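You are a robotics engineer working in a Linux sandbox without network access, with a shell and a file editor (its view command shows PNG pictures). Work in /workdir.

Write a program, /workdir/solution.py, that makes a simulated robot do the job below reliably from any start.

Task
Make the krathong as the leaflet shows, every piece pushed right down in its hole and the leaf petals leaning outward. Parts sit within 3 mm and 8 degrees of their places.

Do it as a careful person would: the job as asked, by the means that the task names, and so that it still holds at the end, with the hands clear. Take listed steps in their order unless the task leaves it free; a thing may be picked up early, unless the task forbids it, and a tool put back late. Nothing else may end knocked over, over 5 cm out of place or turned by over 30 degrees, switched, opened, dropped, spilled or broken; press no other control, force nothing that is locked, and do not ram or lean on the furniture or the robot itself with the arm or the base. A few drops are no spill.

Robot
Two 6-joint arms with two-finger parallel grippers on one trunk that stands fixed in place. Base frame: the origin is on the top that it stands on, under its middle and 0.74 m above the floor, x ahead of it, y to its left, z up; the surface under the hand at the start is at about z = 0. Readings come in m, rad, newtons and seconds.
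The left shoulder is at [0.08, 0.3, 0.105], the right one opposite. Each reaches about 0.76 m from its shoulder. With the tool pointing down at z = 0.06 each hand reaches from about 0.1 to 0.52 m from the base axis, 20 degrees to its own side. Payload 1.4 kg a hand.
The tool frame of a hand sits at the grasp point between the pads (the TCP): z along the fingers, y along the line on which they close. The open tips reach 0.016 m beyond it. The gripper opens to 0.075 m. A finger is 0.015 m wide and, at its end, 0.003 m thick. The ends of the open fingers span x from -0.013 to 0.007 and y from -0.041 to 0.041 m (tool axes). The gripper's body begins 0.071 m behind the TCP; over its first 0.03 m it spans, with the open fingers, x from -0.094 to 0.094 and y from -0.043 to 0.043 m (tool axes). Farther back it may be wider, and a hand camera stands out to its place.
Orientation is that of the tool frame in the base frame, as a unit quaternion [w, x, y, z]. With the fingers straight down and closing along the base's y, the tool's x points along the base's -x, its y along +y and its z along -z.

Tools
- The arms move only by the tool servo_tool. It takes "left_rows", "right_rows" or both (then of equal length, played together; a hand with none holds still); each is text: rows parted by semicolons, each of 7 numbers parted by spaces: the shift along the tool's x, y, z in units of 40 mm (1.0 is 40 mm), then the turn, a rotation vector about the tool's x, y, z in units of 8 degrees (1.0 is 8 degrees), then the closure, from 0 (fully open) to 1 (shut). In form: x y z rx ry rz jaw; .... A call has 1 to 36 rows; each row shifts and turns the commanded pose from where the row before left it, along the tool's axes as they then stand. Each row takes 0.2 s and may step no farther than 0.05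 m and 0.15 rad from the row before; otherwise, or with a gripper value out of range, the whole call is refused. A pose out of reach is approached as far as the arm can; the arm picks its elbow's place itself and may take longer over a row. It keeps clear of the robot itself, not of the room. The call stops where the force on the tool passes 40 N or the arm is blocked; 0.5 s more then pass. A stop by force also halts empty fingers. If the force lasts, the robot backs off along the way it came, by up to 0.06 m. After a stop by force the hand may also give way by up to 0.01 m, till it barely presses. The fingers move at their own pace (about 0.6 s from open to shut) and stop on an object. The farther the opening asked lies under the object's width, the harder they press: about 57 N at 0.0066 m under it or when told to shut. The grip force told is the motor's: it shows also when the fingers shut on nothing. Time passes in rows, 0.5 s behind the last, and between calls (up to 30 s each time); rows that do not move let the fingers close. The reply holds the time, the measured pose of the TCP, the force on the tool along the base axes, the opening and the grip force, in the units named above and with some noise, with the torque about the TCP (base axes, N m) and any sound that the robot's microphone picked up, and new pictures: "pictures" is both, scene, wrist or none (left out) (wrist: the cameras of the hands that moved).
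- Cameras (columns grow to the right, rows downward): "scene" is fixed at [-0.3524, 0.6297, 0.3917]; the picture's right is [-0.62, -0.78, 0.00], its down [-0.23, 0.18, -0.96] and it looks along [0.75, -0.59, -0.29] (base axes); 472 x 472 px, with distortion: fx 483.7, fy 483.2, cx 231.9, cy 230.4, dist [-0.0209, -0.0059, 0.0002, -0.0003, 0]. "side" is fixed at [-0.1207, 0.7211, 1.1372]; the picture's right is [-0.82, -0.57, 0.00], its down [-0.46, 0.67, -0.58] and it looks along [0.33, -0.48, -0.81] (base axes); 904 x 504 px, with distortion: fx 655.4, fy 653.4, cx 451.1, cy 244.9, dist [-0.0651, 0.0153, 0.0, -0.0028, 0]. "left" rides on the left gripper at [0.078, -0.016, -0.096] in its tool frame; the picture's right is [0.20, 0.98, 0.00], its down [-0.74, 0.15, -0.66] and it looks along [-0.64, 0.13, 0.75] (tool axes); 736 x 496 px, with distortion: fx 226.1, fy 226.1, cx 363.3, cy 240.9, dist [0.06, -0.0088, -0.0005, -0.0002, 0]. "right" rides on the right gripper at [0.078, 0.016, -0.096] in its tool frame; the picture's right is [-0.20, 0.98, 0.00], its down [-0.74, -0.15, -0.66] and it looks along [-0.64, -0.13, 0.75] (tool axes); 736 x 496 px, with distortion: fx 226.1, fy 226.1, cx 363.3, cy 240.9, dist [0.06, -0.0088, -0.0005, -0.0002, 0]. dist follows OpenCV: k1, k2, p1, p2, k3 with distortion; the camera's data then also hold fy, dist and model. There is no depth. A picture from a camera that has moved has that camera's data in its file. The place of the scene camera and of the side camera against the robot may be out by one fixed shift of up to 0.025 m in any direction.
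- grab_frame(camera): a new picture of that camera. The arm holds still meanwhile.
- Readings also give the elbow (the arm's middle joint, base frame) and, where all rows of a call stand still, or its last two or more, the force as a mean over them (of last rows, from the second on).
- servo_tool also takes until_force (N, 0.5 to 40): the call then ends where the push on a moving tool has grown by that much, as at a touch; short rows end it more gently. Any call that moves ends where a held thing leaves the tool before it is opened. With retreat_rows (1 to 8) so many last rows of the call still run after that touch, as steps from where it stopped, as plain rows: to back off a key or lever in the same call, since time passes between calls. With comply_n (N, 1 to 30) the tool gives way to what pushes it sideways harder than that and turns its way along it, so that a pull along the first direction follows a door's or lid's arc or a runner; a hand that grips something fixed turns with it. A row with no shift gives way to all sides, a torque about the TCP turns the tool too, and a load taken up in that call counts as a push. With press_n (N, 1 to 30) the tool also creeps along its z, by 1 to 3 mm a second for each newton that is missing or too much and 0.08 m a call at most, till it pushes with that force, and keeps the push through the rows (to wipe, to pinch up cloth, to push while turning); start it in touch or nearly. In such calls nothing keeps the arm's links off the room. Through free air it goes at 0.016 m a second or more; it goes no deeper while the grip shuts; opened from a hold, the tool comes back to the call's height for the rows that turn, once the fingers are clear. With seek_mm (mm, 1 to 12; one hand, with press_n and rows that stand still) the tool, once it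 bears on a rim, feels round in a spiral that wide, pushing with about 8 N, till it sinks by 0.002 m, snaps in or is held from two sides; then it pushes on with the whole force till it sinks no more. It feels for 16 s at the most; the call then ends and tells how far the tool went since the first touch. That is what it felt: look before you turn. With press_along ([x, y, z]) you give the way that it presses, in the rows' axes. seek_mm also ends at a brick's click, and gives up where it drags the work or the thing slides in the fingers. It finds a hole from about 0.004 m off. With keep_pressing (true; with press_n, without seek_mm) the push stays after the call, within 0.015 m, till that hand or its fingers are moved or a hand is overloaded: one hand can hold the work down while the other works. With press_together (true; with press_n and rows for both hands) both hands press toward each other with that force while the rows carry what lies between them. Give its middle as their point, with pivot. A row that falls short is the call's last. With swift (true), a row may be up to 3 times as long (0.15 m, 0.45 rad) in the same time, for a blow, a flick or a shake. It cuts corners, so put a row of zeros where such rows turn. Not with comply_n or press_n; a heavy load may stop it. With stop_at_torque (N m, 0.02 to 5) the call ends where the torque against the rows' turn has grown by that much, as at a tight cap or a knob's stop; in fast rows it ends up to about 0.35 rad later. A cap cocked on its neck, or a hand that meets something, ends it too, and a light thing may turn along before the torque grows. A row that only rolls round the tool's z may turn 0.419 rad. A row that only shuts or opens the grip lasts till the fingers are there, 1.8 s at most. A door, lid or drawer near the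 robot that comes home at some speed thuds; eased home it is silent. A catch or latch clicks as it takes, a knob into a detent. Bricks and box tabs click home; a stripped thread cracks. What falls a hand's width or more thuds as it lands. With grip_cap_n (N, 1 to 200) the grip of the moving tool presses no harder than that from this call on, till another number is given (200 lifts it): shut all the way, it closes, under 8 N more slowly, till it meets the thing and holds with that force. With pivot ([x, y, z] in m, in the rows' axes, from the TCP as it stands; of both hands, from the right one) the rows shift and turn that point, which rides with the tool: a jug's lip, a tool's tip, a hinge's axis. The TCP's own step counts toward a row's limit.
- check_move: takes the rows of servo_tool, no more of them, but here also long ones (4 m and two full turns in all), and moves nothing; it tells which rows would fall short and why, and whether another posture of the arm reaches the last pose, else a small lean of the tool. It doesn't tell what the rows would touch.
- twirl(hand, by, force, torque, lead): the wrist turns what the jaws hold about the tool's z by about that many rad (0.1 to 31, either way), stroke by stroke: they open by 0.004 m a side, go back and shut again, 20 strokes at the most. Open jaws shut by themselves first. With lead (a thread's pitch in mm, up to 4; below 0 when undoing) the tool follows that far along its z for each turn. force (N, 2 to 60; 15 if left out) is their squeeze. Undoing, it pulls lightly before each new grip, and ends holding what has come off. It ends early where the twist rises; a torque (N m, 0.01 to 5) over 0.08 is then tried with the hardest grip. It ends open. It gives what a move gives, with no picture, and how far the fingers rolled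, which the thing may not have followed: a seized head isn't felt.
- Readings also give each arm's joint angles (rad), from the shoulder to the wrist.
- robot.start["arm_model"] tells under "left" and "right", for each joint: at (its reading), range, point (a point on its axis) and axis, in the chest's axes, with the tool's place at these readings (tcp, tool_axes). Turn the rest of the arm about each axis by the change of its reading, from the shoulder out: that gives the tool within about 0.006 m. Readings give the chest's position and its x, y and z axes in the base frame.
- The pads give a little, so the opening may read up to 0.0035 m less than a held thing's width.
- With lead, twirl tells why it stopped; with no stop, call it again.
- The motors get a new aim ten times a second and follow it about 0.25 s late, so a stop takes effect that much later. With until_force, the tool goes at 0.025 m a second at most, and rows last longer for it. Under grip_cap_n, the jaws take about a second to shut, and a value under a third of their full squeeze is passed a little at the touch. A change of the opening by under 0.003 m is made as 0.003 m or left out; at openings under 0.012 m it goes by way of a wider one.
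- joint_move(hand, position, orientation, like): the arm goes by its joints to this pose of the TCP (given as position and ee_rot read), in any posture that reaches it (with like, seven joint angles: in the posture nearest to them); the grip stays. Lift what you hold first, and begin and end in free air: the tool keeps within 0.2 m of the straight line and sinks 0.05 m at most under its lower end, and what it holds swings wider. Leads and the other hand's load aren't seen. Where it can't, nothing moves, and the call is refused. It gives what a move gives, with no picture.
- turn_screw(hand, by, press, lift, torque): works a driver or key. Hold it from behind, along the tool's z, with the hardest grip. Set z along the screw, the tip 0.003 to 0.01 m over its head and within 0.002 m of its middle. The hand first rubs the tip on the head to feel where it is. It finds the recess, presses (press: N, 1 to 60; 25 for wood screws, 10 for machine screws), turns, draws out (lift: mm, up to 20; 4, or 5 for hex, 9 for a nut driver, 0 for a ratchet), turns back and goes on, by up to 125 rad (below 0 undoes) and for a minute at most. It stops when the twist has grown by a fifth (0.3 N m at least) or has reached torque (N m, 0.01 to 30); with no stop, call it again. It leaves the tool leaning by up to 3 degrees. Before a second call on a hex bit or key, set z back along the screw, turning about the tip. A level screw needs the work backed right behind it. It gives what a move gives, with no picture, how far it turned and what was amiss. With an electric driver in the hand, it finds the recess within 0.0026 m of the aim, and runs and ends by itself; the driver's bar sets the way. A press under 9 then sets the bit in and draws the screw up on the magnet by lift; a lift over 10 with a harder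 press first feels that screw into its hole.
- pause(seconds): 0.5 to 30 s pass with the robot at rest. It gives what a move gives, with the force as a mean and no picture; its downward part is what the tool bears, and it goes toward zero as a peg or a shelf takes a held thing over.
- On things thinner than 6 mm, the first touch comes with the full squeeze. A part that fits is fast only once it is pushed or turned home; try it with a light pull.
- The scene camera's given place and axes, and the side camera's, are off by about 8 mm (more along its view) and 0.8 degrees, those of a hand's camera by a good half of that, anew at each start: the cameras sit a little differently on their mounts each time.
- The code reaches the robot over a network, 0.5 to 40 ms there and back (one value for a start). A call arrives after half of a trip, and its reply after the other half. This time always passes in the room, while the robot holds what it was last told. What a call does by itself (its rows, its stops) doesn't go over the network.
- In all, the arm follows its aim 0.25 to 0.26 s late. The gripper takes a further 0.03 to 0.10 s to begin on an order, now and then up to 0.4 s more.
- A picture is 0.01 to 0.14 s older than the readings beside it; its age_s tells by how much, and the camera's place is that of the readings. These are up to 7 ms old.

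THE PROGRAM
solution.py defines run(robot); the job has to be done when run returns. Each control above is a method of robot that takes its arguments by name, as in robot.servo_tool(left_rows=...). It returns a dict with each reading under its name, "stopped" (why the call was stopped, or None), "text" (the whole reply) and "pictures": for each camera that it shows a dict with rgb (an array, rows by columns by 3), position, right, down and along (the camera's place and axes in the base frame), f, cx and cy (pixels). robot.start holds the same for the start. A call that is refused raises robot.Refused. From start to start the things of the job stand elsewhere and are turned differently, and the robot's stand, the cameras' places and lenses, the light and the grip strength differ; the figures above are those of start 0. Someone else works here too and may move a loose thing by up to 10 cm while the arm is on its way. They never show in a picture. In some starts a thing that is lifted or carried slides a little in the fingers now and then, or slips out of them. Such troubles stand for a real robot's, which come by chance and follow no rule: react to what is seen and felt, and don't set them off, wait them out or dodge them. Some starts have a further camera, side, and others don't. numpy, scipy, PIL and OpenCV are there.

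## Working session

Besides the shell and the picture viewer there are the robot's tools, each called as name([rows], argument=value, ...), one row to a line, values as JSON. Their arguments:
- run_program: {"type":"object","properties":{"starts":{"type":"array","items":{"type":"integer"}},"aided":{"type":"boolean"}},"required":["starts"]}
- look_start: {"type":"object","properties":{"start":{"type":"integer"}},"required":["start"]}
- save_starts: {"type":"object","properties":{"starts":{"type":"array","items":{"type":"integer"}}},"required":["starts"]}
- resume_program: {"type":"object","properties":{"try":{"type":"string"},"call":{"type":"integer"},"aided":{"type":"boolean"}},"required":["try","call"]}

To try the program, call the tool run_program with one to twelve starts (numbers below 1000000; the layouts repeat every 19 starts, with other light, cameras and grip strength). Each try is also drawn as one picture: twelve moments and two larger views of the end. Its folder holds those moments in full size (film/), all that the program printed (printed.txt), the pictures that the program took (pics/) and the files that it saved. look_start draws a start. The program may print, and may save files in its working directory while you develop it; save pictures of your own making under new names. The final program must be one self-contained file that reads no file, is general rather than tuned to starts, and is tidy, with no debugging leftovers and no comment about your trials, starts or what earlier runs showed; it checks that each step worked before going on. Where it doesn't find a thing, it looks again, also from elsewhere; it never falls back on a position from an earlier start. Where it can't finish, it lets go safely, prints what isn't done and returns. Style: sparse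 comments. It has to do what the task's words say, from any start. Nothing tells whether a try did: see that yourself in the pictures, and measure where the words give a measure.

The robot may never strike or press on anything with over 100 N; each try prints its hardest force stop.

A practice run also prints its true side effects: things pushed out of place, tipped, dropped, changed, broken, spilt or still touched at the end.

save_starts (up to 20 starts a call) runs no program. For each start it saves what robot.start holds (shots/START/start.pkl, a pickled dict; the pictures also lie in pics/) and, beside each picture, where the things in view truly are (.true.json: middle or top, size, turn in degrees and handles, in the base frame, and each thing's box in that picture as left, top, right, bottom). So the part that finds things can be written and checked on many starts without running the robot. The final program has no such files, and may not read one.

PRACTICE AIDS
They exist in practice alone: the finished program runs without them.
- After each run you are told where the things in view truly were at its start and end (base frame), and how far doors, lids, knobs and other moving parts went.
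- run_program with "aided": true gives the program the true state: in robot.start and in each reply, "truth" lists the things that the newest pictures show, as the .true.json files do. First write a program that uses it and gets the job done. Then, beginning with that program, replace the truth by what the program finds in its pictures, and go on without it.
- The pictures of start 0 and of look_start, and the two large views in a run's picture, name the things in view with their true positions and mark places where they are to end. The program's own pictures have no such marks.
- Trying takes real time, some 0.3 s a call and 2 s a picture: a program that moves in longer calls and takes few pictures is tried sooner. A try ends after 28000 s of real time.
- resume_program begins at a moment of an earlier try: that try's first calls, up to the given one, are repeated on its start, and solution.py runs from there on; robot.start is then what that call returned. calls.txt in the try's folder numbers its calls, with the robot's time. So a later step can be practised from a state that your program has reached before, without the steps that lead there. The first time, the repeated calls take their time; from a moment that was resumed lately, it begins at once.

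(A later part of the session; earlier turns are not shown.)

```bash
cd /workdir; cat prog/d_rig.py
```

```text
# ---------------------------------------------------------------- the arms

OPEN = 75 * MM
ROOM, FAR = 10 * MM, 35 * MM
PARK = np.array([0, -0.35, 1.6, 1.3, 1.57, 0])
SHAKE = 0.012 * np.array([1, 1, -1.4, 0.8, -1, 1])
# What the readings may be out by: joint zeros, the foot's pose, the camera's pose on the hand, and sag.
ERROR_SPREAD = np.r_[DEG * np.array([1, 1, 1, 4, 4, 2]), [12 * MM] * 3, [DEG] * 3, [6 * MM] * 3, [0.5 * DEG] * 3,
                     [0.3 * DEG] * 4]


class Arm:
    def __init__(self, hand, start):
        self.hand, self.error, self.held = hand, np.zeros(len(ERROR_SPREAD)), None
        self.gains = np.ones(3, np.float32)
        # Near its present posture: how a picture has corrected the pose, and how far the aim must lead the tool.
        self.drift, self.lead = np.eye(4), np.zeros(3)
        self.read(start)
        self.aim, self.asked = self.q, OPEN
        picture = start['pictures'][hand]
        self.lens = Lens(picture)
        self.given_mount = inv(fk(hand, self.q)) @ camera_pose(picture)

    def read(self, reply):
        angles = np.delete(reply[self.hand + '_joint angles'], 2)
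        finer = ik(self.hand, pose(fk(self.hand, angles)[:3, :3], reply[self.hand + '_position']))
        self.q = finer if np.abs(finer - angles).max() < 0.01 else angles
        self.width, self.squeeze = reply[self.hand + '_grip_width'], reply[self.hand + '_gripper_force']

    def offsets(self, q, error):
        fore = q[..., 1] + q[..., 2] - np.pi / 2
        sag = np.zeros(np.shape(q))
        sag[..., 1] = error[18] * np.sin(q[..., 1]) + error[19] * np.cos(fore)
        sag[..., 2] = error[20] * np.cos(fore)
        sag[..., 3] = error[21] * np.cos(fore + q[..., 3])
        return error[:6] + sag

    def stand(self, error):
        return self.drift @ pose(p=foot(self.hand)) @ twist(error[6:12]) @ pose(p=-foot(self.hand))

    def mount(self, error=None):
        return self.given_mount @ twist((self.error if error is None else error)[12:18])

    def tool(self, q=None, error=None):
        """Where the tool truly is at these readings."""
        q, error = self.q if q is None else q, self.error if error is None else error
        return self.stand(error) @ fk(self.hand, q + self.offsets(q, error))

    def joints(self, T):
        """The readings at which the tool truly is at these poses."""
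        q = ik(self.hand, inv(self.stand(self.error)) @ T)
        return q - self.offsets(q - self.error[:6], self.error)

    def balls(self, q, width, load=None):
        """Centres and radii of balls that fill the arm: the links first, then the hand and its load."""
        stand, local = self.stand(self.error), hand_balls(self.hand, width, load)
        tool, points = chain(self.hand, q + self.offsets(q, self.error))
        up = np.cross(points[:, 4] - points[:, 3], np.cross(EZ, points[:, 0] - foot(self.hand)))
        corner = points[:, 1] + 0.035 * unit(points[:, 2] - points[:, 1] + 0.2 * (points[:, 1] - points[:, 0]))
        links = np.concatenate([LINK_BLEND @ points, np.stack([corner, points[:, 4] + 0.055 * unit(up)], 1)], 1)
        centres = np.concatenate([links, apply(tool, local[..., :3])], 1)
        return apply(stand, centres), np.r_[LINK_RADII, hand_balls(self.hand, 0, load)[:, 3]]

    def blockers(self, joints=5):
        """The arm as it hides things from a camera, up to a joint or whole."""
        points = np.vstack([foot(self.hand), chain(self.hand, self.q + self.offsets(self.q, self.error))[1][:joints]])
        links = [Solid(np.vstack([a + 0.04 * BEVELS, b + 0.04 * BEVELS])) for a, b in zip(points, points[1:])]
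        motor = Shape([Solid(lathe([(0.033, -0.08), (0.033, -0.2)], 8) - CRANK * EX),
                       Solid(box((0, -0.034, -0.122), (0.104, 0.01, -0.09)) * [1, SIDE[self.hand], 1])])
        hand = [Thing(motor, self.tool()), Thing(gripper(self.width), self.tool())]
        return [Thing(Shape(links), self.stand(self.error))] + hand * (joints == 5)


def link_balls():
    ends = np.eye(5)
    blend = [(1 - s) * ends[a] + s * ends[a + 1] for a, count in enumerate((6, 2, 5, 2)) for s in np.arange(count) / count]
    return np.array(blend + [ends[4]]), MM * np.array([60] + [48] * 5 + [55] * 2 + [45] * 5 + [52] * 3 + [55, 48])


LINK_BLEND, LINK_RADII = link_balls()
LINKS = len(LINK_RADII)


class Balls:
    """An arm as an obstacle."""

    def __init__(self, centres, radii):
        self.centres, self.radii = centres, radii
        self.points = np.vstack([centres - radii[:, None], centres + radii[:, None]])

    def distance(self, P):
        return (cdist(P, self.centres) - self.radii).min(1)


def gaps(centres, radii, things):
    """The gap between each ball and the nearest thing or the table, up to FAR."""
    flat, r = centres.reshape(-1, 3), np.broadcast_to(radii, centres.shape[:-1]).ravel()
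    out = np.minimum(flat[:, 2] - r, FAR)
    low = np.flatnonzero(flat[:, 2] - r < 0.15 + FAR)
    for thing in things:
        T = thing.T
        corners = apply(T, thing.shape.points)
        a, b = corners.min(0), corners.max(0)
        near = low if b[2] < 0.15 else np.arange(len(flat))
        for k in (1, 0, 2):
            near = near[np.abs(flat[near, k] - (a[k] + b[k]) / 2) - r[near] < (b[k] - a[k]) / 2 + FAR]
        if len(near):
            out[near] = np.minimum(out[near], thing.shape.distance(apply(inv(T), flat[near])) - r[near])
    return out.reshape(centres.shape[:-1])


def rod_distance(P, a, b):
    t = (((P - a) * (b - a)).sum(-1) / ((b - a) ** 2).sum(-1)).clip(0, 1)
    return norm(P - a - t[..., None] * (b - a))


class Rig:
    """Moves the arms round what is known to be on the table."""

    def __init__(self, robot):
        self.robot = robot
        self.left, self.right = Arm('left', robot.start), Arm('right', robot.start)
        self.arms = (self.left, self.right)

    def other(self, arm):
        return self.right if arm is self.left else self.left

    def obstacles(self):
        raise NotImplementedError

    def load(self, arm):
        return None

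    def as_obstacle(self, arm, q=None, width=None):
        centres, radii = arm.balls((arm.q if q is None else q)[None], arm.width if width is None else width,
                                   self.load(arm))
        return Thing(Balls(centres[0], radii + 8 * MM))

    def room(self, arm, q, width, things, load=None, each=False):
        """The least gap between the arm, in each of these postures, and the things or the robot's own stand."""
        centres, radii = arm.balls(q, width, load)
        out = gaps(centres[:, 2:], radii[2:], things)
        hand, r = centres[:, LINKS:], radii[LINKS:]
        own = np.minimum(rod_distance(hand, foot(arm.hand), foot(arm.hand) + SHOULDER_Z * EZ) - 0.042,
                         rod_distance(hand, centres[:, :1], centres[:, 6:7]) - 0.045)
        out = np.minimum(out[:, LINKS - 2:], np.minimum(own - r, out[:, :LINKS - 2].min(1, keepdims=True)))
        return out if each else out.min(1)

    def rows(self, arm, path, width):
        T = fk(arm.hand, np.vstack([arm.aim, path]))
        steps = untwist(inv(T[:-1]) @ T[1:]) / np.repeat([40 * MM, 8 * DEG], 3)
        return ';'.join(' '.join('%.6f' % v for v in [*step, 1 - width / OPEN]) for step in steps)

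    def play(self, arm, path, **options):
        for k in range(0, len(path), 36):
            part = np.array(path[k:k + 36])
            reply = self.robot.servo_tool(**{arm.hand + '_rows': self.rows(arm, part, arm.asked)}, **options)
            for each in self.arms:
                each.read(reply)
            trouble = reply['stopped'] or next((v for key, v in reply.items() if 'out of reach' in key), None)
            arm.aim = arm.q if trouble else part[-1]
            if trouble:
                raise Setback(trouble)

    def grip(self, arm, width, **options):
        arm.asked = width
        with contextlib.suppress(Setback):
            self.play(arm, [arm.aim], **options)

    def slide(self, arm, T, step=8 * MM, shake=0.0, **options):
        """Goes along a straight line, bent only where a joint would pass its limit. Shaking undoes the joints' friction."""
        path = arm.joints(straight(arm.tool(arm.aim), shifted(T, arm.lead), step))
        if slack(path).min() < -0.15:
            raise Setback('out of reach')
        if shake:
            path = np.vstack([path] + [path[-1]] * 8)
            k = np.arange(len(path))[::-1, None]
            path = path + shake * SHAKE * (-1) ** k * np.minimum(k / 8, 1) * ((k <= 8) | (step < MM))
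        self.play(arm, path.clip(Q_LOW, Q_HIGH), **options)

    def settle(self, arm, T, within=0.7 * MM, point=np.zeros(3), shake=1.0):
        """Corrects the aim till the readings put this point of the tool in its place."""
        for gain in (0.8, 0.7, 0.5, 0.5, 0.5, 0.5):
            self.slide(arm, T, shake=shake)
            miss = apply(T, point) - apply(arm.tool(), point)
            if norm(miss * [1, 1, 0.6]) < within:
                break
            arm.lead = (arm.lead + gain * miss).clip(-12 * MM, 12 * MM)

    def raised(self, arm, q, rise):
        """A posture with the tool higher by so much, leaning outward as far as it has to."""
        T = arm.tool(q)
        axis = unit(np.cross(T[:3, 3] - foot(arm.hand), EZ))
        options = arm.joints(pose(turn(axis, DEG * np.arange(0, 60, 2)) @ T[:3, :3], T[:3, 3] + rise * EZ))
        fine = slack(options) > 0.01
        return options[np.argmax(fine)] if fine.any() else q

    def trace(self, arm, stops, width, things):
        """Postures at short steps through the stops, the way covered, and the room at each."""
        path = [stops[0][None]]
        for a, b in zip(stops, stops[1:]):
            n = int(np.abs(b - a) @ [0.45, 0.45, 0.35, 0.25, 0.2, 0.12] / (9 * MM)) + 1
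            path.append(a + (b - a) * np.arange(1, n + 1)[:, None] / n)
        path = np.vstack(path)
        T = fk(arm.hand, path)
        far, wide = gap(T[:-1], T[1:])
        way = np.r_[0, np.cumsum(np.maximum(far, 0.3 * wide))]
        return path, way, self.room(arm, path, width, things, self.load(arm))

    def route(self, arm, goal, things):
        """Rows to the goal that keep clear of the things; short ones where it is tight."""
        start, width = arm.aim, max(arm.asked, arm.width)
        ends = np.minimum(self.room(arm, np.array([start, goal]), width, things, self.load(arm)), ROOM) - 1.5 * MM
        best = None
        for attempt in range(70):
            rises = RNG.uniform(0.01, 0.07 if attempt < 8 else 0.2, 2)
            stops = [self.raised(arm, q, rise) for q, rise in zip((start, goal), rises)] if attempt else []
            if attempt > 20:
                middle = (stops[0] + stops[1]) / 2 + RNG.normal([0, -0.3, 0, 0, 0, 0], 0.3)
                stops.insert(1, middle.clip(Q_LOW + 0.02, Q_HIGH - 0.02))
            path, way, room = self.trace(arm, [start, *stops, goal], width, things)
            need = np.minimum(ROOM, np.minimum(ends[0] + 0.1 * way, ends[1] + 0.1 * (way[-1] - way)))
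            if (room >= need).all():
                best = path, way, room
                break
        if best is None:
            return None
        path, way, room = best
        pace = np.minimum(1.1 * ndimage.minimum_filter1d(room, 5), 12 * MM + 0.6 * (way[-1] - way)).clip(8 * MM, 38 * MM)
        ticks = np.r_[0, np.cumsum(np.diff(way) / pace[1:])]
        at = np.linspace(0, ticks[-1], int(ticks[-1]) + 2)[1:]
        return np.stack([np.interp(at, ticks, angles) for angles in path.T], -1)

    def travel(self, arm, goal, things=None, make_way=False):
        other = self.other(arm)
        things = self.obstacles() if things is None else things
        if make_way and self.apart(arm, goal, other, other.q, False) < 6 * ROOM:
            self.travel(other, PARK)
        arm.drift, arm.lead = np.eye(4), np.zeros(3)
        path = self.route(arm, goal, things + [self.as_obstacle(other)])
        if path is None and make_way:
            self.travel(other, PARK)
            path = self.route(arm, goal, things + [self.as_obstacle(other)])
        if path is None:
            raise Setback('no clear way for the %s arm' % arm.hand)
        self.play(arm, [*path, goal, goal])

    def apart(self, arm, q, other, other_q, meeting=True):
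        """The gap between the arms; where the hands are meeting, that between them is left out."""
        (a, ra), (b, rb) = arm.balls(q[None], OPEN), other.balls(other_q[None], OPEN)
        between = cdist(a[0], b[0]) - ra[:, None] - rb
        return min(between[:LINKS].min(), between[:, :LINKS].min()) if meeting else between.min()

    def look(self, arm):
        other = self.other(arm)
        for _ in range(3):
            picture = self.robot.grab_frame(camera=arm.hand)['pictures'][arm.hand]
            if gap(camera_pose(picture), fk(arm.hand, arm.q) @ arm.given_mount)[1] < 0.22 * DEG:
                break
            self.play(arm, [arm.aim])
        return View(arm, picture['rgb'], arm.blockers(3) + other.blockers())

    def viewpoints(self, arm, targets, distance, elevation, most=250, also=()):
        """Clear postures from which the hand's camera has one of the targets in its picture."""
        count, targets = 30000, np.atleast_2d(targets)
        targets = targets[RNG.integers(len(targets), size=count)]
        pitch, yaw, roll = RNG.uniform([0.2, -1, -2], [2.1, 1, 2], (count, 3)).T
        R = (turn(EZ, heading(targets - foot(arm.hand)) + RNG.normal(0, 0.3, count)) @ turn(EY, pitch)
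             @ turn(EZ, yaw) @ turn(EX, roll) @ TOOL_AT_REST @ arm.mount()[:3, :3])
        spot = np.c_[RNG.uniform([-0.9, -0.8], [0.9, 0.1], (count, 2)), np.ones(count)]
        ray = (R @ unit(spot)[..., None])[..., 0]
        k = np.abs(np.arcsin(-ray[:, 2]) / DEG - np.mean(elevation)) < np.ptp(elevation) / 2
        q = arm.joints(pose(R, targets - RNG.uniform(*distance, (count, 1)) * ray)[k] @ inv(arm.mount()))
        q = q[slack(q) > 0.04][:most]
        if not len(q):
            return q
        things = [*self.obstacles(), self.as_obstacle(self.other(arm)), *also]
        return q[self.room(arm, q, arm.asked, things, self.load(arm)) > ROOM + 2 * MM]

    def in_sight(self, arm, q, points, margin=15):
        """Which points the camera has in its picture, past its own fingers, in each posture."""
        local = apply(inv(arm.tool(q)), points)
        mount = arm.mount()
        seen = arm.lens.covers(apply(inv(mount), local), margin)
        seen[seen] = ~gripper(arm.asked).crossed(mount[:3, 3], local[seen], 3 * MM)
        return seen
```

```bash
cd /workdir; cat prog/g_scout.py; cat tmp/t30.py; cat tmp/hd.py
```

```text
# ---------------------------------------------------------------- the map of the table

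COUNTS = Counter(kind for kind, _ in HOLES)
HOLDER_PLAY = (2 * MM, 2 * MM, 0.3 * MM), (0.05 * DEG, 0.05 * DEG, 0.5 * DEG)


def post(y):
    return block((-0.5, y, 0), (0.3, 0.95, 1))


def lattice(low, high, step):
    return np.stack(np.meshgrid(*map(np.arange, low, high, np.broadcast_to(step, 3)), indexing='ij'), -1).reshape(-1, 3)


class Scout(Rig):
    """Looks the table over, and keeps a map of what is on it."""

    def __init__(self, robot):
        super().__init__(robot)
        self.base, self.racks, self.loose, self.seated = None, [], [], {}
        self.views, self.sightings = [], []
        # Where things may be before the cameras have shown them.
        self.backdrop = [post(0.47), block((0.47, -0.8, 0), (0.9, 0.7, 0.33))]
        self.unseen = [block((0.12, -0.8, 0), (0.7, 0.7, 0.15))]

    def holders(self):
        return [self.base] * bool(self.base) + self.racks

    def things(self, but=None):
        return [thing for thing in self.holders() + list(self.seated.values()) + self.loose if thing is not but]

    def obstacles(self, but=None):
        return STAND + self.backdrop + self.unseen + self.things(but)

    def rise(self):
        for arm in self.arms:
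            self.play(arm, arm.q - np.outer(np.linspace(0.05, 0.45, 6), np.eye(6)[1]))
        for arm in self.arms:
            self.travel(arm, PARK)

    def recalibrate(self):
        calibrate(self.arms, self.sightings)
        for view in self.views:
            view.renew()

    def balance(self, view, T):
        """Sets the camera's gains so that the base's top has its known colour."""
        P = apply(T, np.vstack([ring(r * MM, n=30) for r in range(12, 72, 5)]))
        view.arm.gains *= np.float32(BASE_COLOUR / np.median(view.colour(view.pixel(P[view.sees(P)])), 0))

    def study_base(self, arm, count=6):
        """Looks at the base from postures as unlike as can be, and learns the arm's errors from that."""
        postures = []
        for attempt in range(count + 8):
            guess = self.base.T if self.base else pose(p=(0.3, -0.02, BASE_TOP))
            q = self.viewpoints(arm, guess[:3, 3], (0.22, 0.32) if postures else (0.3, 0.35),
                                (45 if postures else 62, 90))
            rim = apply(guess, ring(0.09 if postures else 0.17))
            worth = self.in_sight(arm, q, rim).mean(1) ** 3
            if postures:
                worth *= cdist(q, postures, w=[2, 2, 2, 1, 1, 0.4]).min(1)
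            try:
                self.travel(arm, q[np.argmax(worth)])
            except Setback:
                continue
            view = self.look(arm)
            self.views.append(view)
            T = locate_base(view, guess, 0.15 if postures else 0.27)
            if T is None:
                continue
            base = self.base or Holder(base_shape(), HOLES, pose(turn(EZ, heading(T[:, 0])), [*T[:2, 3], BASE_TOP]))
            seen = sighting(view, base, T)
            if seen:
                if not postures:
                    self.balance(view, T)
                self.base = base
                postures.append(arm.q)
                self.sightings.append(seen)
                self.recalibrate()
            if len(postures) == count:
                return
        raise Setback('the base was not found')

    def survey(self, arm, points, count, distance, earlier=(), hiding=()):
        """Pictures that, with the earlier ones, show the points from several sides."""
        def sharpness(rays):
            return np.minimum(distance[0] * 1.2 / norm(rays), 1) ** 1.5

        views = []
        for _ in range(count + 3):
            q = self.viewpoints(arm, points, distance, (35, 90)) if len(views) < count else []
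            if not len(q):
                break
            eyes = (arm.tool(q) @ arm.mount())[:, :3, 3]
            rays = points - eyes[:, None]
            worth = self.in_sight(arm, q, points) * sharpness(rays)
            for thing in hiding:
                worth *= [~thing.crossed(eye, points) for eye in eyes]
            for view in [*earlier, *views]:
                old = points - view.eye()
                alike = np.exp(-(norm(unit(rays) - unit(old)) / 0.4) ** 2)
                worth *= 1 - view.sees(points) * sharpness(old) * (0.4 + 0.55 * alike)
            try:
                self.travel(arm, q[np.argmax(worth.sum(1))])
            except Setback:
                continue
            views.append(self.look(arm))
        return views

    def field(self, step, heights=(0.02, 0.021)):
        """Points over the table where pieces may be."""
        P = lattice((0.08, -0.72, heights[0]), (0.58, 0.66, heights[1]), step)
        for thing in self.backdrop[:3] if self.racks else ():
            P = P[thing.distance(P * [1, 1, 0] + 5 * MM * EZ) > 0]
        return P[np.min([norm(P - foot(hand)) for hand in SIDE], 0) < 0.57]

    def sweep(self, arm, count, earlier=()):
        P = self.field(0.04)
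        P = P[(P[:, 1] * SIDE[arm.hand] > -0.04) & (np.abs(norm(P - foot(arm.hand)) - 0.32) < 0.23)]
        views = self.survey(arm, P, count, (0.24, 0.34), earlier)
        self.travel(arm, PARK)
        return views

    def find_racks(self, views):
        racks = [locate_rack([view for view in views if view.arm is arm], arm.hand) for arm in self.arms]
        if None in racks:
            return False
        self.racks = racks
        edge = apply(racks[0].T, racks[0].shape.points)[:, 1].max()
        basket = block((BOARD[0] + 8 * MM, -0.25, 0), (0.45, BOARD[1], 0.15), racks[1].T)
        far = min(rack.T[0, 3] for rack in racks) + BOARD[0]
        self.backdrop = [post(edge + 0.12), basket, locate_leaflet(views) or block((far, -0.3, 0), (0.9, 0.4, 0.33))]
        return True

    def align(self, views, reaches=(5, 3, 2, 1.5)):
        """Fits the pictures' poses and the holders' to each other."""
        for holder in self.holders():
            holder.node.reset(holder.T, HOLDER_PLAY)
        return fit(views, self.holders(), self.things(), reaches)

    def missing(self, kind):
        known = list(self.seated.values()) + [arm.held for arm in self.arms if arm.held] + self.loose
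        return COUNTS[kind] - sum(piece.kind == kind and piece.sure for piece in known)

    def update(self, views, P):
        """Fits the map's pieces among the points to the pictures, and looks there for those that are missing."""
        tree = cKDTree(P)
        for piece in sorted(self.loose, key=lambda piece: -piece.quality):
            showing = best_views(views, piece.centre, 9, self.holders())
            if len(showing) > 1 and tree.query(piece.centre)[0] < 0.015:
                self.loose.remove(piece)
                piece = fitted(showing, piece.kind, piece.T, self.things(), piece.upright)
                self.loose += [piece] * piece.sure
        for kind in COUNTS:
            if self.missing(kind):
                self.loose += find_pieces(views, kind, self.missing(kind), P, self.things())
                doubtful = sorted((piece for piece in self.loose if piece.kind == kind and not piece.sure),
                                  key=lambda piece: -piece.quality)
                self.loose = [piece for piece in self.loose if piece not in doubtful[self.missing(kind):]]

    def look_closer(self, spot, radius=0.06, count=4):
        """Takes new pictures of a place from near by, and maps it anew."""
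        points = spot + ring(0.5 * radius, 0.01, 6)
        views = []
        for arm in sorted(self.arms, key=lambda arm: norm(foot(arm.hand) - spot)):
            if len(views) < 3:
                views += self.survey(arm, points, count, (0.1 + radius, 0.18 + radius), views, self.holders())
        if len(views) > 1:
            self.align(views)
            P = self.field((4 * MM, 4 * MM, 6 * MM), (4 * MM, 0.08))
            self.update(views, P[norm((P - spot)[:, :2]) < radius])

    def search(self, views):
        self.align(views, (8, 4, 2, 1.5))
        self.update(views, self.field((5 * MM, 5 * MM, 6 * MM), (4 * MM, 0.07)))
        self.unseen = []
        for piece in list(self.loose):
            if piece in self.loose and not piece.sure:
                self.look_closer(piece.centre)

    def look_around(self):
        self.rise()
        for arm in self.arms:
            self.study_base(arm)
            self.views += self.sweep(arm, 5)
        for _ in range(3):
            found = self.find_racks(self.views)
            for arm in self.arms:
                self.views += self.sweep(arm, 4, self.views)
            if found:
                break
        else:
            raise Setback('the racks were not found')
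        for _ in range(2):
            seen = (sighting(view, holder, holder.T) for view in self.views for holder in self.holders())
            self.sightings = [each for each in seen if each]
            self.recalibrate()
        self.find_racks(self.views)
        self.search(self.views)
"""Plans whole jobs with ideal moves."""
from hd import *
import warnings;warnings.simplefilter('ignore')
from t22 import lean,tilt
def why(S,b):
    ob=S.obstacles(b.piece);q=b.arm.joints(b.piece.T@b.G)[None]
    each=[(S.room(b.arm,q,b.width,o,each=True)-.3*MARGINS).min() for o in [[]]+[[o] for o in ob]]
    w=int(np.argmin(each));G=squared(b.piece.kind,b.G)
    return '%.1f %s sl%.2f sk%d'%(each[w]*1e3,'self/table' if w==0 else getattr(ob[w-1],'kind',None) or (['pole','pole','plate','plate','post','basket','leaflet','base','rackL','rackR'])[w-1],slack(q)[0],np.degrees(np.arccos(abs(G[0,1]))))
def ideal(b):
    T=inv(squared(b.piece.kind,b.G))
    return aligned(b.piece.kind,T)
for n in map(int,sys.argv[1:]):
  S=load(n,Planner,False);t0=time.time();line=''
  for kind in COUNTS:
    for it in range(30):
      P=[p for p in S.loose if p.kind==kind]
      if not P: break
      O=S.outlook(kind,S.free_holes(kind));b=S.choose(P,O)
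      if not b:
        for p in P:
          b=min((S.plan_pick(p,a,O,12) for a in S.arms),key=lambda b:b.risk);line+='\n     NONE %s %s t%d %.1f %s\n'%(kind,p.centre[:2].round(2),tilt(p),b.risk,why(S,b));S.loose.remove(p)
        break
      tag=kind[0]
      if b.onward>1.7*DETOUR and kind=='petal':
        m=S.plan_swap(b)
        if m: b=m;tag='SWAP'
        else: tag='noswap'
      a=b.arm;a.held=Piece(kind,ideal(b))
      if b.piece in S.loose: S.loose.remove(b.piece)
      S.seated={k:p for k,p in S.seated.items() if p is not b.piece}
      c=np.array([S.rate_setting(a,kind,inv(a.held.node.T)[None],k,5.5)[0].min() for k in O.holes])
      line+=' %s%s'%(tag,a.hand[0].upper())+('(t%d r%.1f %s)'%(tilt(b.piece),b.risk,why(S,b)) if b.risk>3.5 else '')
      if np.isfinite(c).any():
        j=np.argmin(c+O.demand);k=O.holes[j];S.seated[k]=Piece(kind,S.hole(k));line+='%d'%k+('[%.1f]'%c[j] if c[j]>3 else '')
      else:
        T=S.plan_rest(a,O)
        if T is None: line+=' NOREST';a.held=None;continue
        W=T@a.held.node.T;R=min((turn(EZ,heading((W[:3,:3]@R0.T)[:,0]))@R0 for R0 in RESTS[kind]),key=lambda R:norm(rotvec(R.T@W[:3,:3])))
        S.loose.append(Piece(kind,pose(R,W[:3,3]*[1,1,0]-(piece_shape(kind).points@R[2]).min()*EZ)));line+='~'+('!' if b.onward<DETOUR else '')
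      a.held=None
  print(n,'%.0fs'%(time.time()-t0),line,flush=True)
import sys,pickle,time,glob;sys.path[:0]=['/workdir/build','/workdir/tmp','/workdir/dev']
from core import *;from devlib import *;from truth import start_truth
from mont import mont
def load(n,cls=None,views=True): return restore(n if isinstance(n,str) else sorted(glob.glob(f'/workdir/runs/*_start{n}/map.pkl'))[-1],cls,views)
def ortho(views,z,x0,x1,y0,y1,step):
    X,Y=np.meshgrid(np.arange(x1,x0,-step),np.arange(y1,y0,-step),indexing='ij');P=np.stack([X,Y,0*X+z],-1).reshape(-1,3)
    st=[]
    for v in views:
        ok=v.sees(P)&(norm(P-v.eye())<.6);c=np.full((len(P),3),np.nan,np.float32);c[ok]=v.colour(v.pixel(P[ok]));st.append(c)
    import warnings;warnings.simplefilter('ignore')
    return np.nan_to_num(np.nanmedian(st,0)).reshape(X.shape+(3,)).clip(0,255).astype(np.uint8)[...,::-1].copy()
def draw(view,things,scale=1,gamma=.7,reach=2):
    im=cv2.resize((255*((view.rgb*view.arm.gains)/255.).clip(0,1)**gamma).astype(np.uint8)[...,::-1],None,fx=scale,fy=scale,interpolation=cv2.INTER_CUBIC)
    for t in things:
        m=match(view,t,things,reach)
        if m is None: continue
        for u,w,e in zip((view.pixel(apply(t.T,m.P))+.5)*scale-.5,m.weight,m.miss): cv2.circle(im,(int(u[0]*16),int(u[1]*16)),14,(255,255,0) if w>.3 and abs(e)<1.2 else (0,0,255),-1,cv2.LINE_AA,4)
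    return im
def crop(view,things,t,half=.06,n=300,gamma=.7):
    C=view.camera();d=np.asarray(t)-C[:3,3];R=frame(d,np.cross(d,EZ+[1e-3,0,0]));g=np.linspace(-half,half,n);X_,Y_=np.meshgrid(g,g)
    W=np.asarray(t)+X_[...,None]*R[:,0]+Y_[...,None]*R[:,1]
    im=cv2.remap(np.ascontiguousarray((view.rgb*view.arm.gains)[...,::-1]).astype(np.float32),view.pixel(W).astype(np.float32),None,cv2.INTER_CUBIC)
    im=(255*(im.clip(0,255)/255.)**gamma).astype(np.uint8);ff=norm(d)*(n-1)/2/half
    for tg in things:
        m=match(view,tg,things,2)
        if m is None: continue
        p=(apply(tg.T,m.P)-C[:3,3])@R;uv=p[:,:2]/p[:,2:]*ff+(n-1)/2
        for u,w,e in zip(uv,m.weight,m.miss):
            if np.abs(u).max()<3000: cv2.circle(im,(int(round(u[0]*16)),int(round(u[1]*16))),16,(255,255,0) if w>.3 and abs(e)<1.2 else (0,0,255),-1,cv2.LINE_AA,4)
    return im
def tile(ims,cols,name='/workdir/tmp/m.png'):
    ims=list(ims)
    while len(ims)%cols: ims.append(ims[0]*0)
    cv2.imwrite(name,np.vstack([np.hstack(ims[k:k+cols]) for k in range(0,len(ims),cols)]))
def top(S,st=.002,views=None):
    im=ortho(views or S.views[::2],.008,0,.75,-.75,.7,st);px=lambda P:np.int32(np.c_[(.7-P[:,1])/st,(.75-P[:,0])/st])
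    for t in S.obstacles():
        for so in t.shape.solids:
            P=apply(t.T,so.points)
            if t in S.backdrop: P=P[P[:,2]<.02] if (P[:,2]<.02).sum()>2 and abs(t.T[2,2])>.99 else P[so.points[:,2]>-.01]
            cv2.polylines(im,[cv2.convexHull(px(P))],True,(255,255,0) if getattr(t,'sure',True) else (0,0,255),1)
    return im
```

View /workdir/start0/pics/000_side.png

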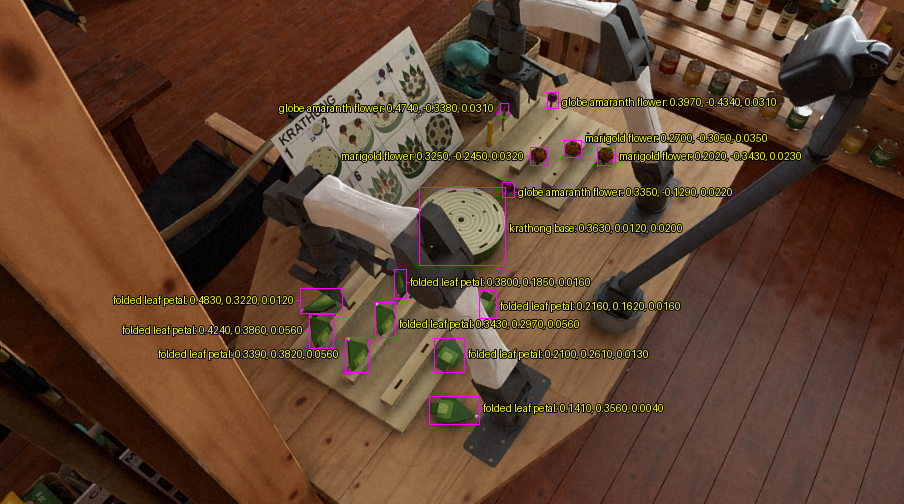

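```bash
cd /workdir; cat tmp/t31.py; cat tmp/t22.py | head -30; cat dev/devlib.py; cat dev/work.py; cat mk.sh
```

```text
from hd import *
S=load(int(sys.argv[1]),Planner,False);print(S.base.T[:3,3].round(3),np.degrees(heading(S.base.T[:,0])).round())
S.loose=[]
for k in range(6): S.seated[k]=Piece(HOLES[k][0],S.hole(k))
G,c=grasps('petal');L=np.degrees(np.arctan2(-G[:,1,2],-G[:,2,2])).round(1);face=np.sign(G[:,0,1])
o=np.lexsort((L,face));o=o[np.abs(L[o])<100]
tab={a:np.array([S.rate_setting(a,'petal',G,k,6).min(1) for k in range(6,15)]) for a in S.arms}
pk=[]
for R in RESTS['petal']:
    P=pose(turn(EZ,DEG*np.arange(0,360,20))@R,[.28,.25,-(piece_shape('petal').points@R[2]).min()])
    pk.append(S.rate(S.left,P[:,None]@G,GRIPS['petal'].wide,[]))
print('slots',[int(np.degrees(heading(S.hole(k)[:,1]))) for k in range(6,15)])
f=lambda v:' '.join('%3.1f'%x if x<9 else '  .' for x in v)
for i in o[::1]:
    if abs(L[i])>=22: print('%2d %5.1f g%.1f'%(face[i],L[i],c[i]),'| L',f(tab[S.left][:,i]),'| R',f(tab[S.right][:,i]),'| pick',f([p[:,i].min() for p in pk]),[int((p[:,i]<3).sum()) for p in pk])
from hd import *
def lean(G): return round(np.degrees(np.arccos(-G[2,2])))
def tilt(p): return np.degrees(np.arccos(p.T[2,2].clip(-1,1)))
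def why(S,b):
    ob=S.obstacles(b.piece);q=b.arm.joints(b.piece.T@b.G)[None]
    each=[(S.room(b.arm,q,b.width,o,each=True)-.3*MARGINS).min() for o in [[]]+[[o] for o in ob]]
    w=int(np.argmin(each));G=squared(b.piece.kind,b.G)
    return '%.1f %s sl%.2f sk%d g%.1f'%(each[w]*1e3,'self/table' if w==0 else getattr(ob[w-1],'kind',None) or (['pole','pole','plate','plate','post','basket','leaflet','base','rackL','rackR'])[w-1],slack(q)[0],np.degrees(np.arccos(abs(G[0,1]))),grasp_cost(b.piece.kind,b.site,G[None],b.width)[0])
def say(S,b): return ' [%s(%d) %s%d:%d %.1f/%.1f %s]'%(b.piece.kind[0],tilt(b.piece),b.arm.hand[0].upper(),b.site,lean(b.G),b.risk,b.cost,why(S,b))
if __name__=='__main__':
 for n in map(int,sys.argv[1:]):
  S=load(n,Planner,False);t0=time.time();line=''
  for kind in COUNTS:
    while any(p.kind==kind for p in S.loose):
      b=S.choose(kind)
      if not b:
        O=S.outlook(kind)
        for p in S.loose:
          if p.kind==kind: line+='\n     NONE %s'%p.centre[:2].round(2)+say(S,min((S.plan_pick(p,a,s,O,12) for a in S.arms for s in range(len(GRIPS[kind]))),key=lambda b:b.risk))
        S.loose=[p for p in S.loose if p.kind!=kind];break
      if b.risk>3 or b.cost>6: line+=say(S,b)
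      S.loose.remove(b.piece)
    for k in S.free_holes(kind): S.seated[k]=Piece(kind,S.hole(k))
  print(n,'%.0fs'%(time.time()-t0),line,flush=True)
"""Practice-only helpers: plain dumps of what the program saw."""
import pickle, time, traceback, cv2, numpy as np
import core as C
np.set_printoptions(precision=2, suppress=True, linewidth=170)
def png(rgb): return cv2.imencode('.png', np.ascontiguousarray(rgb), [cv2.IMWRITE_PNG_COMPRESSION, 1])[1]
def plain_start(start):
    s = dict(start); s['pictures'] = {h: dict(start['pictures'][h]) for h in ('left', 'right')}
    return s
class Recorder:
    """Mixin: notes every picture with both arms' readings."""
    def look(self, arm):
        view = super().look(arm)
        view.note = dict(hand=arm.hand, q={a.hand: a.q for a in self.arms}, width={a.hand: a.width for a in self.arms})
        self.__dict__.setdefault('shots', []).append(dict(view.note, png=png(view.rgb)))
        return view
def state(S):
    """The map as plain data."""
    return dict(start=plain_start(S.robot.start), error={a.hand: a.error for a in S.arms}, gains={a.hand: a.gains for a in S.arms},
                mount={a.hand: a.given_mount for a in S.arms},
                base=S.base.T if S.base else None, racks=[r.T for r in S.racks], backdrop=[(b.shape.points, b.T) for b in S.backdrop],
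                loose=[(p.kind, p.T, p.quality, p.upright) for p in S.loose], seated={k: (p.kind, p.node.T) for k, p in S.seated.items()},
                held={a.hand: a.held and (a.held.kind, a.held.node.T) for a in S.arms},
                q={a.hand: a.q for a in S.arms}, aim={a.hand: a.aim for a in S.arms}, asked={a.hand: a.asked for a in S.arms},
                extra={k: getattr(S, k) for k in getattr(S, 'KEEP', ())}, lag={a.hand: (a.drift, a.lead) for a in S.arms})
def set_state(S, d):
    for a in S.arms:
        a.error, a.gains, a.given_mount = d['error'][a.hand], d['gains'][a.hand], d['mount'][a.hand]
        a.q, a.aim, a.asked = d['q'][a.hand], d['aim'][a.hand], d['asked'][a.hand]
        if d['lag'][a.hand] is not None: a.drift, a.lead = d['lag'][a.hand]
    S.base = C.Holder(C.base_shape(tuple(sorted(d['seated']))), C.HOLES, d['base']); S.unseen = []
    S.racks = [C.Holder(C.rack_shape(s), C.rack_holes(s), T) for s, T in zip(C.SIDE, d['racks'])]
    S.backdrop = [C.Thing(C.Shape([C.Solid(P)]), T) for P, T in d['backdrop']]; S.loose = []
    for kind, T, quality, upright in d['loose']:
        S.loose.append(C.Piece(kind, T)); S.loose[-1].quality, S.loose[-1].upright = quality, upright
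    for k, (kind, T) in d['seated'].items():
        S.seated[k] = C.Piece(kind, T); S.seated[k].node.parent = S.base.node
    for p in S.loose: p.node.cover = np.diag(np.repeat([5e-4, .02], 3) ** 2)
    for k, v in d['extra'].items(): setattr(S, k, v)
def dump(S, name='map.pkl'):
    pickle.dump(dict(state(S), shots=S.shots, surveyed=len(S.views)), open(name, 'wb'))
def replay(S, s):
    for a in S.arms: a.q, a.width = s['q'][a.hand], s['width'][a.hand]
    a = getattr(S, s['hand']); o = S.other(a)
    return C.View(a, cv2.imdecode(s['png'], 1), a.blockers(3) + o.blockers())
def restore(path, cls=None, views=True):
    d = pickle.load(open(path, 'rb'))
    class R: start = d['start']
    S = (cls or C.Scout)(R()); set_state(S, d); S.shots = d['shots']
    if views:
        V = [replay(S, s) for s in d['shots']]; S.views, S.later = V[:d['surveyed']], V[d['surveyed']:]
    for a in S.arms: a.q, a.width = d['q'][a.hand], d['asked'][a.hand]
    return S
class Logged:
    """Wraps the robot: keeps every reply, prints the stops."""
    def __init__(self, robot):
        self.robot, self.start, self.Refused, self.log = robot, robot.start, robot.Refused, []
    def __getattr__(self, name):
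        def call(**k):
            r = getattr(self.robot, name)(**k)
            self.log.append((name, k, {a: b for a, b in r.items() if a not in ('pictures', 'text')}))
            why = r.get('stopped') or next((v for a, v in r.items() if 'out of reach' in a), None)
            if why:
                h = 'left' if 'left_rows' in k else 'right'
                print('  call', len(self.log), h, str(why)[:90], np.delete(r[h + '_joint angles'], 2), np.round(r[h + '_ft_force']))
            return r
        return call
def crop(view, things, t, half=.05, n=240, gamma=.7, others=None):
    Cm = view.camera(); d = np.asarray(t) - Cm[:3, 3]; R = C.frame(d, np.cross(d, C.EZ + [1e-3, 0, 0])); g = np.linspace(-half, half, n); X_, Y_ = np.meshgrid(g, g)
    W = np.asarray(t) + X_[..., None] * R[:, 0] + Y_[..., None] * R[:, 1]
    im = cv2.remap(np.ascontiguousarray((view.rgb * view.arm.gains)[..., ::-1]).astype(np.float32), view.pixel(W).astype(np.float32), None, cv2.INTER_CUBIC)
    im = (255 * (im.clip(0, 255) / 255.) ** gamma).astype(np.uint8); ff = C.norm(d) * (n - 1) / 2 / half
    for tg in things:
        m = C.match(view, tg, others or things, 2)
        if m is None: continue
        p = (C.apply(tg.T, m.P) - Cm[:3, 3]) @ R; uv = p[:, :2] / p[:, 2:] * ff + (n - 1) / 2
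        for u, w, e in zip(uv, m.weight, m.miss):
            if np.abs(u).max() < 3000: cv2.circle(im, (int(round(u[0] * 16)), int(round(u[1] * 16))), 12, (255, 255, 0) if w > .3 and abs(e) < 1.2 else (0, 0, 255), -1, cv2.LINE_AA, 4)
    return im
def six(T): x = C.untwist(T); return '[%.1f %.1f %.1f|%.1f %.1f %.1f]' % (*x[:3] * 1e3, *np.degrees(x[3:]))
class Tracer(Recorder):
    """Mixin: a log of the steps in log.txt, crops of every fit in fits/, and a state to resume from at each step."""
    base_calls = 0
    def calls(self): return self.base_calls + len(self.robot.log)
    def say(self, *a):
        with open('log.txt', 'a') as f: print('%d' % self.calls(), *a, file=f)
    def checkpoint(self, what):
        import os; os.makedirs('states', exist_ok=True)
        if self.robot.log and self.robot.log[-1][0] != 'servo_tool': self.play(self.left, [self.left.aim])
        pickle.dump(dict(state(self), calls=self.calls()), open('states/%04d.pkl' % self.calls(), 'wb')); self.say('==', what, '(%.0f s)' % (time.time() - self.t0))
    def fix(self, arms, pieces, landmarks, *a, **k):
        import os; os.makedirs('fits', exist_ok=True)
        before = [p.node.T for p in pieces]; seen = super().fix(arms, pieces, landmarks, *a, **k); p = pieces[0] if pieces else None
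        if p is None: return seen
        at = C.apply(p.T, [0, 0, .012 if p.kind != 'incense' else .03])
        for v in seen.views:
            im = crop(v, [*landmarks, *pieces], at, others=seen.others); cv2.putText(im, '%d%s q%.2f' % (self.calls(), v.arm.hand[0], p.quality), (2, 12), 0, .45, (255, 255, 255))
            cv2.imwrite('fits/%04d%s.jpg' % (self.calls(), v.arm.hand[0]), im, [cv2.IMWRITE_JPEG_QUALITY, 92])
        k = getattr(self, 'target', None)
        self.say('  fix', p.kind[:3], 'q%.2f' % p.quality, 'moved', six(C.inv(before[0]) @ p.node.T), 'drift', *['%.1f' % (1e3 * C.norm(v.node.T[:3, 3] - v.node.prior[:3, 3])) for v in seen.views],
                 *(['hole', six(C.inv(self.hole(k)) @ p.T), 'tip', np.round(1e3 * C.apply(C.inv(self.hole(k)) @ p.T, C.TIP), 1)] if k is not None else []),
                 *['w%.1f f%.1f' % (a.width * 1e3, a.squeeze) for a in self.arms if a.held])
        return seen
    def pick(self, plan):
        self.checkpoint('pick %s %s tilt %d by %s  lean %d risk %.1f cost %.1f' % (plan.piece.kind, plan.piece.centre.round(3), np.degrees(np.arccos(plan.piece.T[2, 2].clip(-1, 1))), plan.arm.hand,
                        np.degrees(np.arccos(-plan.G[2, 2].clip(-1, 1))), plan.risk, plan.cost))
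        return super().pick(plan)
    def close(self, arm, *a):
        super().close(arm, *a); self.say('  closed %s w%.1f f%.1f' % (arm.hand, arm.width * 1e3, arm.squeeze))
    def set_in(self, arm, k, *a):
        self.checkpoint('set %s in %d by %s' % (arm.held.kind, k, arm.hand)); self.target = k
        try: return super().set_in(arm, k, *a)
        finally: self.target = None
def begin(cls, robot, path=None):
    """A job on this robot, from the start or from a saved state."""
    if not path:
        S = cls(Logged(robot))
    else:
        d = pickle.load(open(path, 'rb')); now = robot.start; L = Logged(robot); L.start = d['start']; S = cls(L); set_state(S, d)
        S.base_calls = d.get('calls', 0)
        for a in S.arms:
            a.read(now); h = d['held'][a.hand]
            if h:
                a.held = C.Piece(h[0], h[1]); g = C.GRIPS[h[0]]; a.held.quality = .6
                a.held.shape = C.piece_shape(h[0], round(min(a.width / g.width, 1), 2) if h[0] not in C.STICKS else 1.); a.held.node.cover = np.diag(np.repeat([1e-3, .04], 3) ** 2)
    S.t0 = time.time(); return S
def true_names(S):
    """Practice only: the simulator's numbering of the mapped pieces."""
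    import sys; sys.path.insert(0, '/workdir/tmp'); from truth import start_truth
    soft = [p for p in S.loose if p.kind not in C.STICKS]; P = np.array([p.centre for p in soft])
    n = min(range(19), key=lambda n: C.cdist(P, [t['centre'] for t in start_truth(n)]).min(1).mean()); T = start_truth(n); names = {}
    for p in soft:
        same = [t for t in T if p.kind in t['name']]; k = C.cdist([p.centre], [t['centre'] for t in same]).argmin()
        names[p] = '%s%d@%s' % (p.kind, k + 1, np.round(same[k]['centre'][:2], 2))
    return n, names
from devlib import *
from core import *
STATE, MOST = '/workdir/runs/021_start9/map.pkl', 3
class Dev(Tracer, Worker): pass
def run(robot):
    S = begin(Dev, robot, STATE); n = 0
    try:
        for kind in COUNTS:
            while S.free_holes(kind) and n < MOST:
                holder = next((a for a in S.arms if a.held), None)
                if holder: S.carry_on(holder); n += not any(a.held for a in S.arms)
                else: S.pick(S.choose(kind))
    except Exception: traceback.print_exc()
    S.checkpoint('end'); pickle.dump(S.robot.log, open('calls.pkl', 'wb'))
#!/bin/bash
# mk.sh [dev-file]: builds build/core.py; with a dev file, solution.py becomes that file (imports a frozen copy of core)
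cd /workdir; cat prog/[a-z]_*.py > build/core.py
if [ -n "$1" ]; then v=$(date +%d%H%M%S); mkdir -p build/v$v; cp build/core.py dev/devlib.py build/v$v/
 { echo "import sys; sys.path.insert(0, '/workdir/build/v$v')"; cat "$1"; } > solution.py; echo v$v; fi
```

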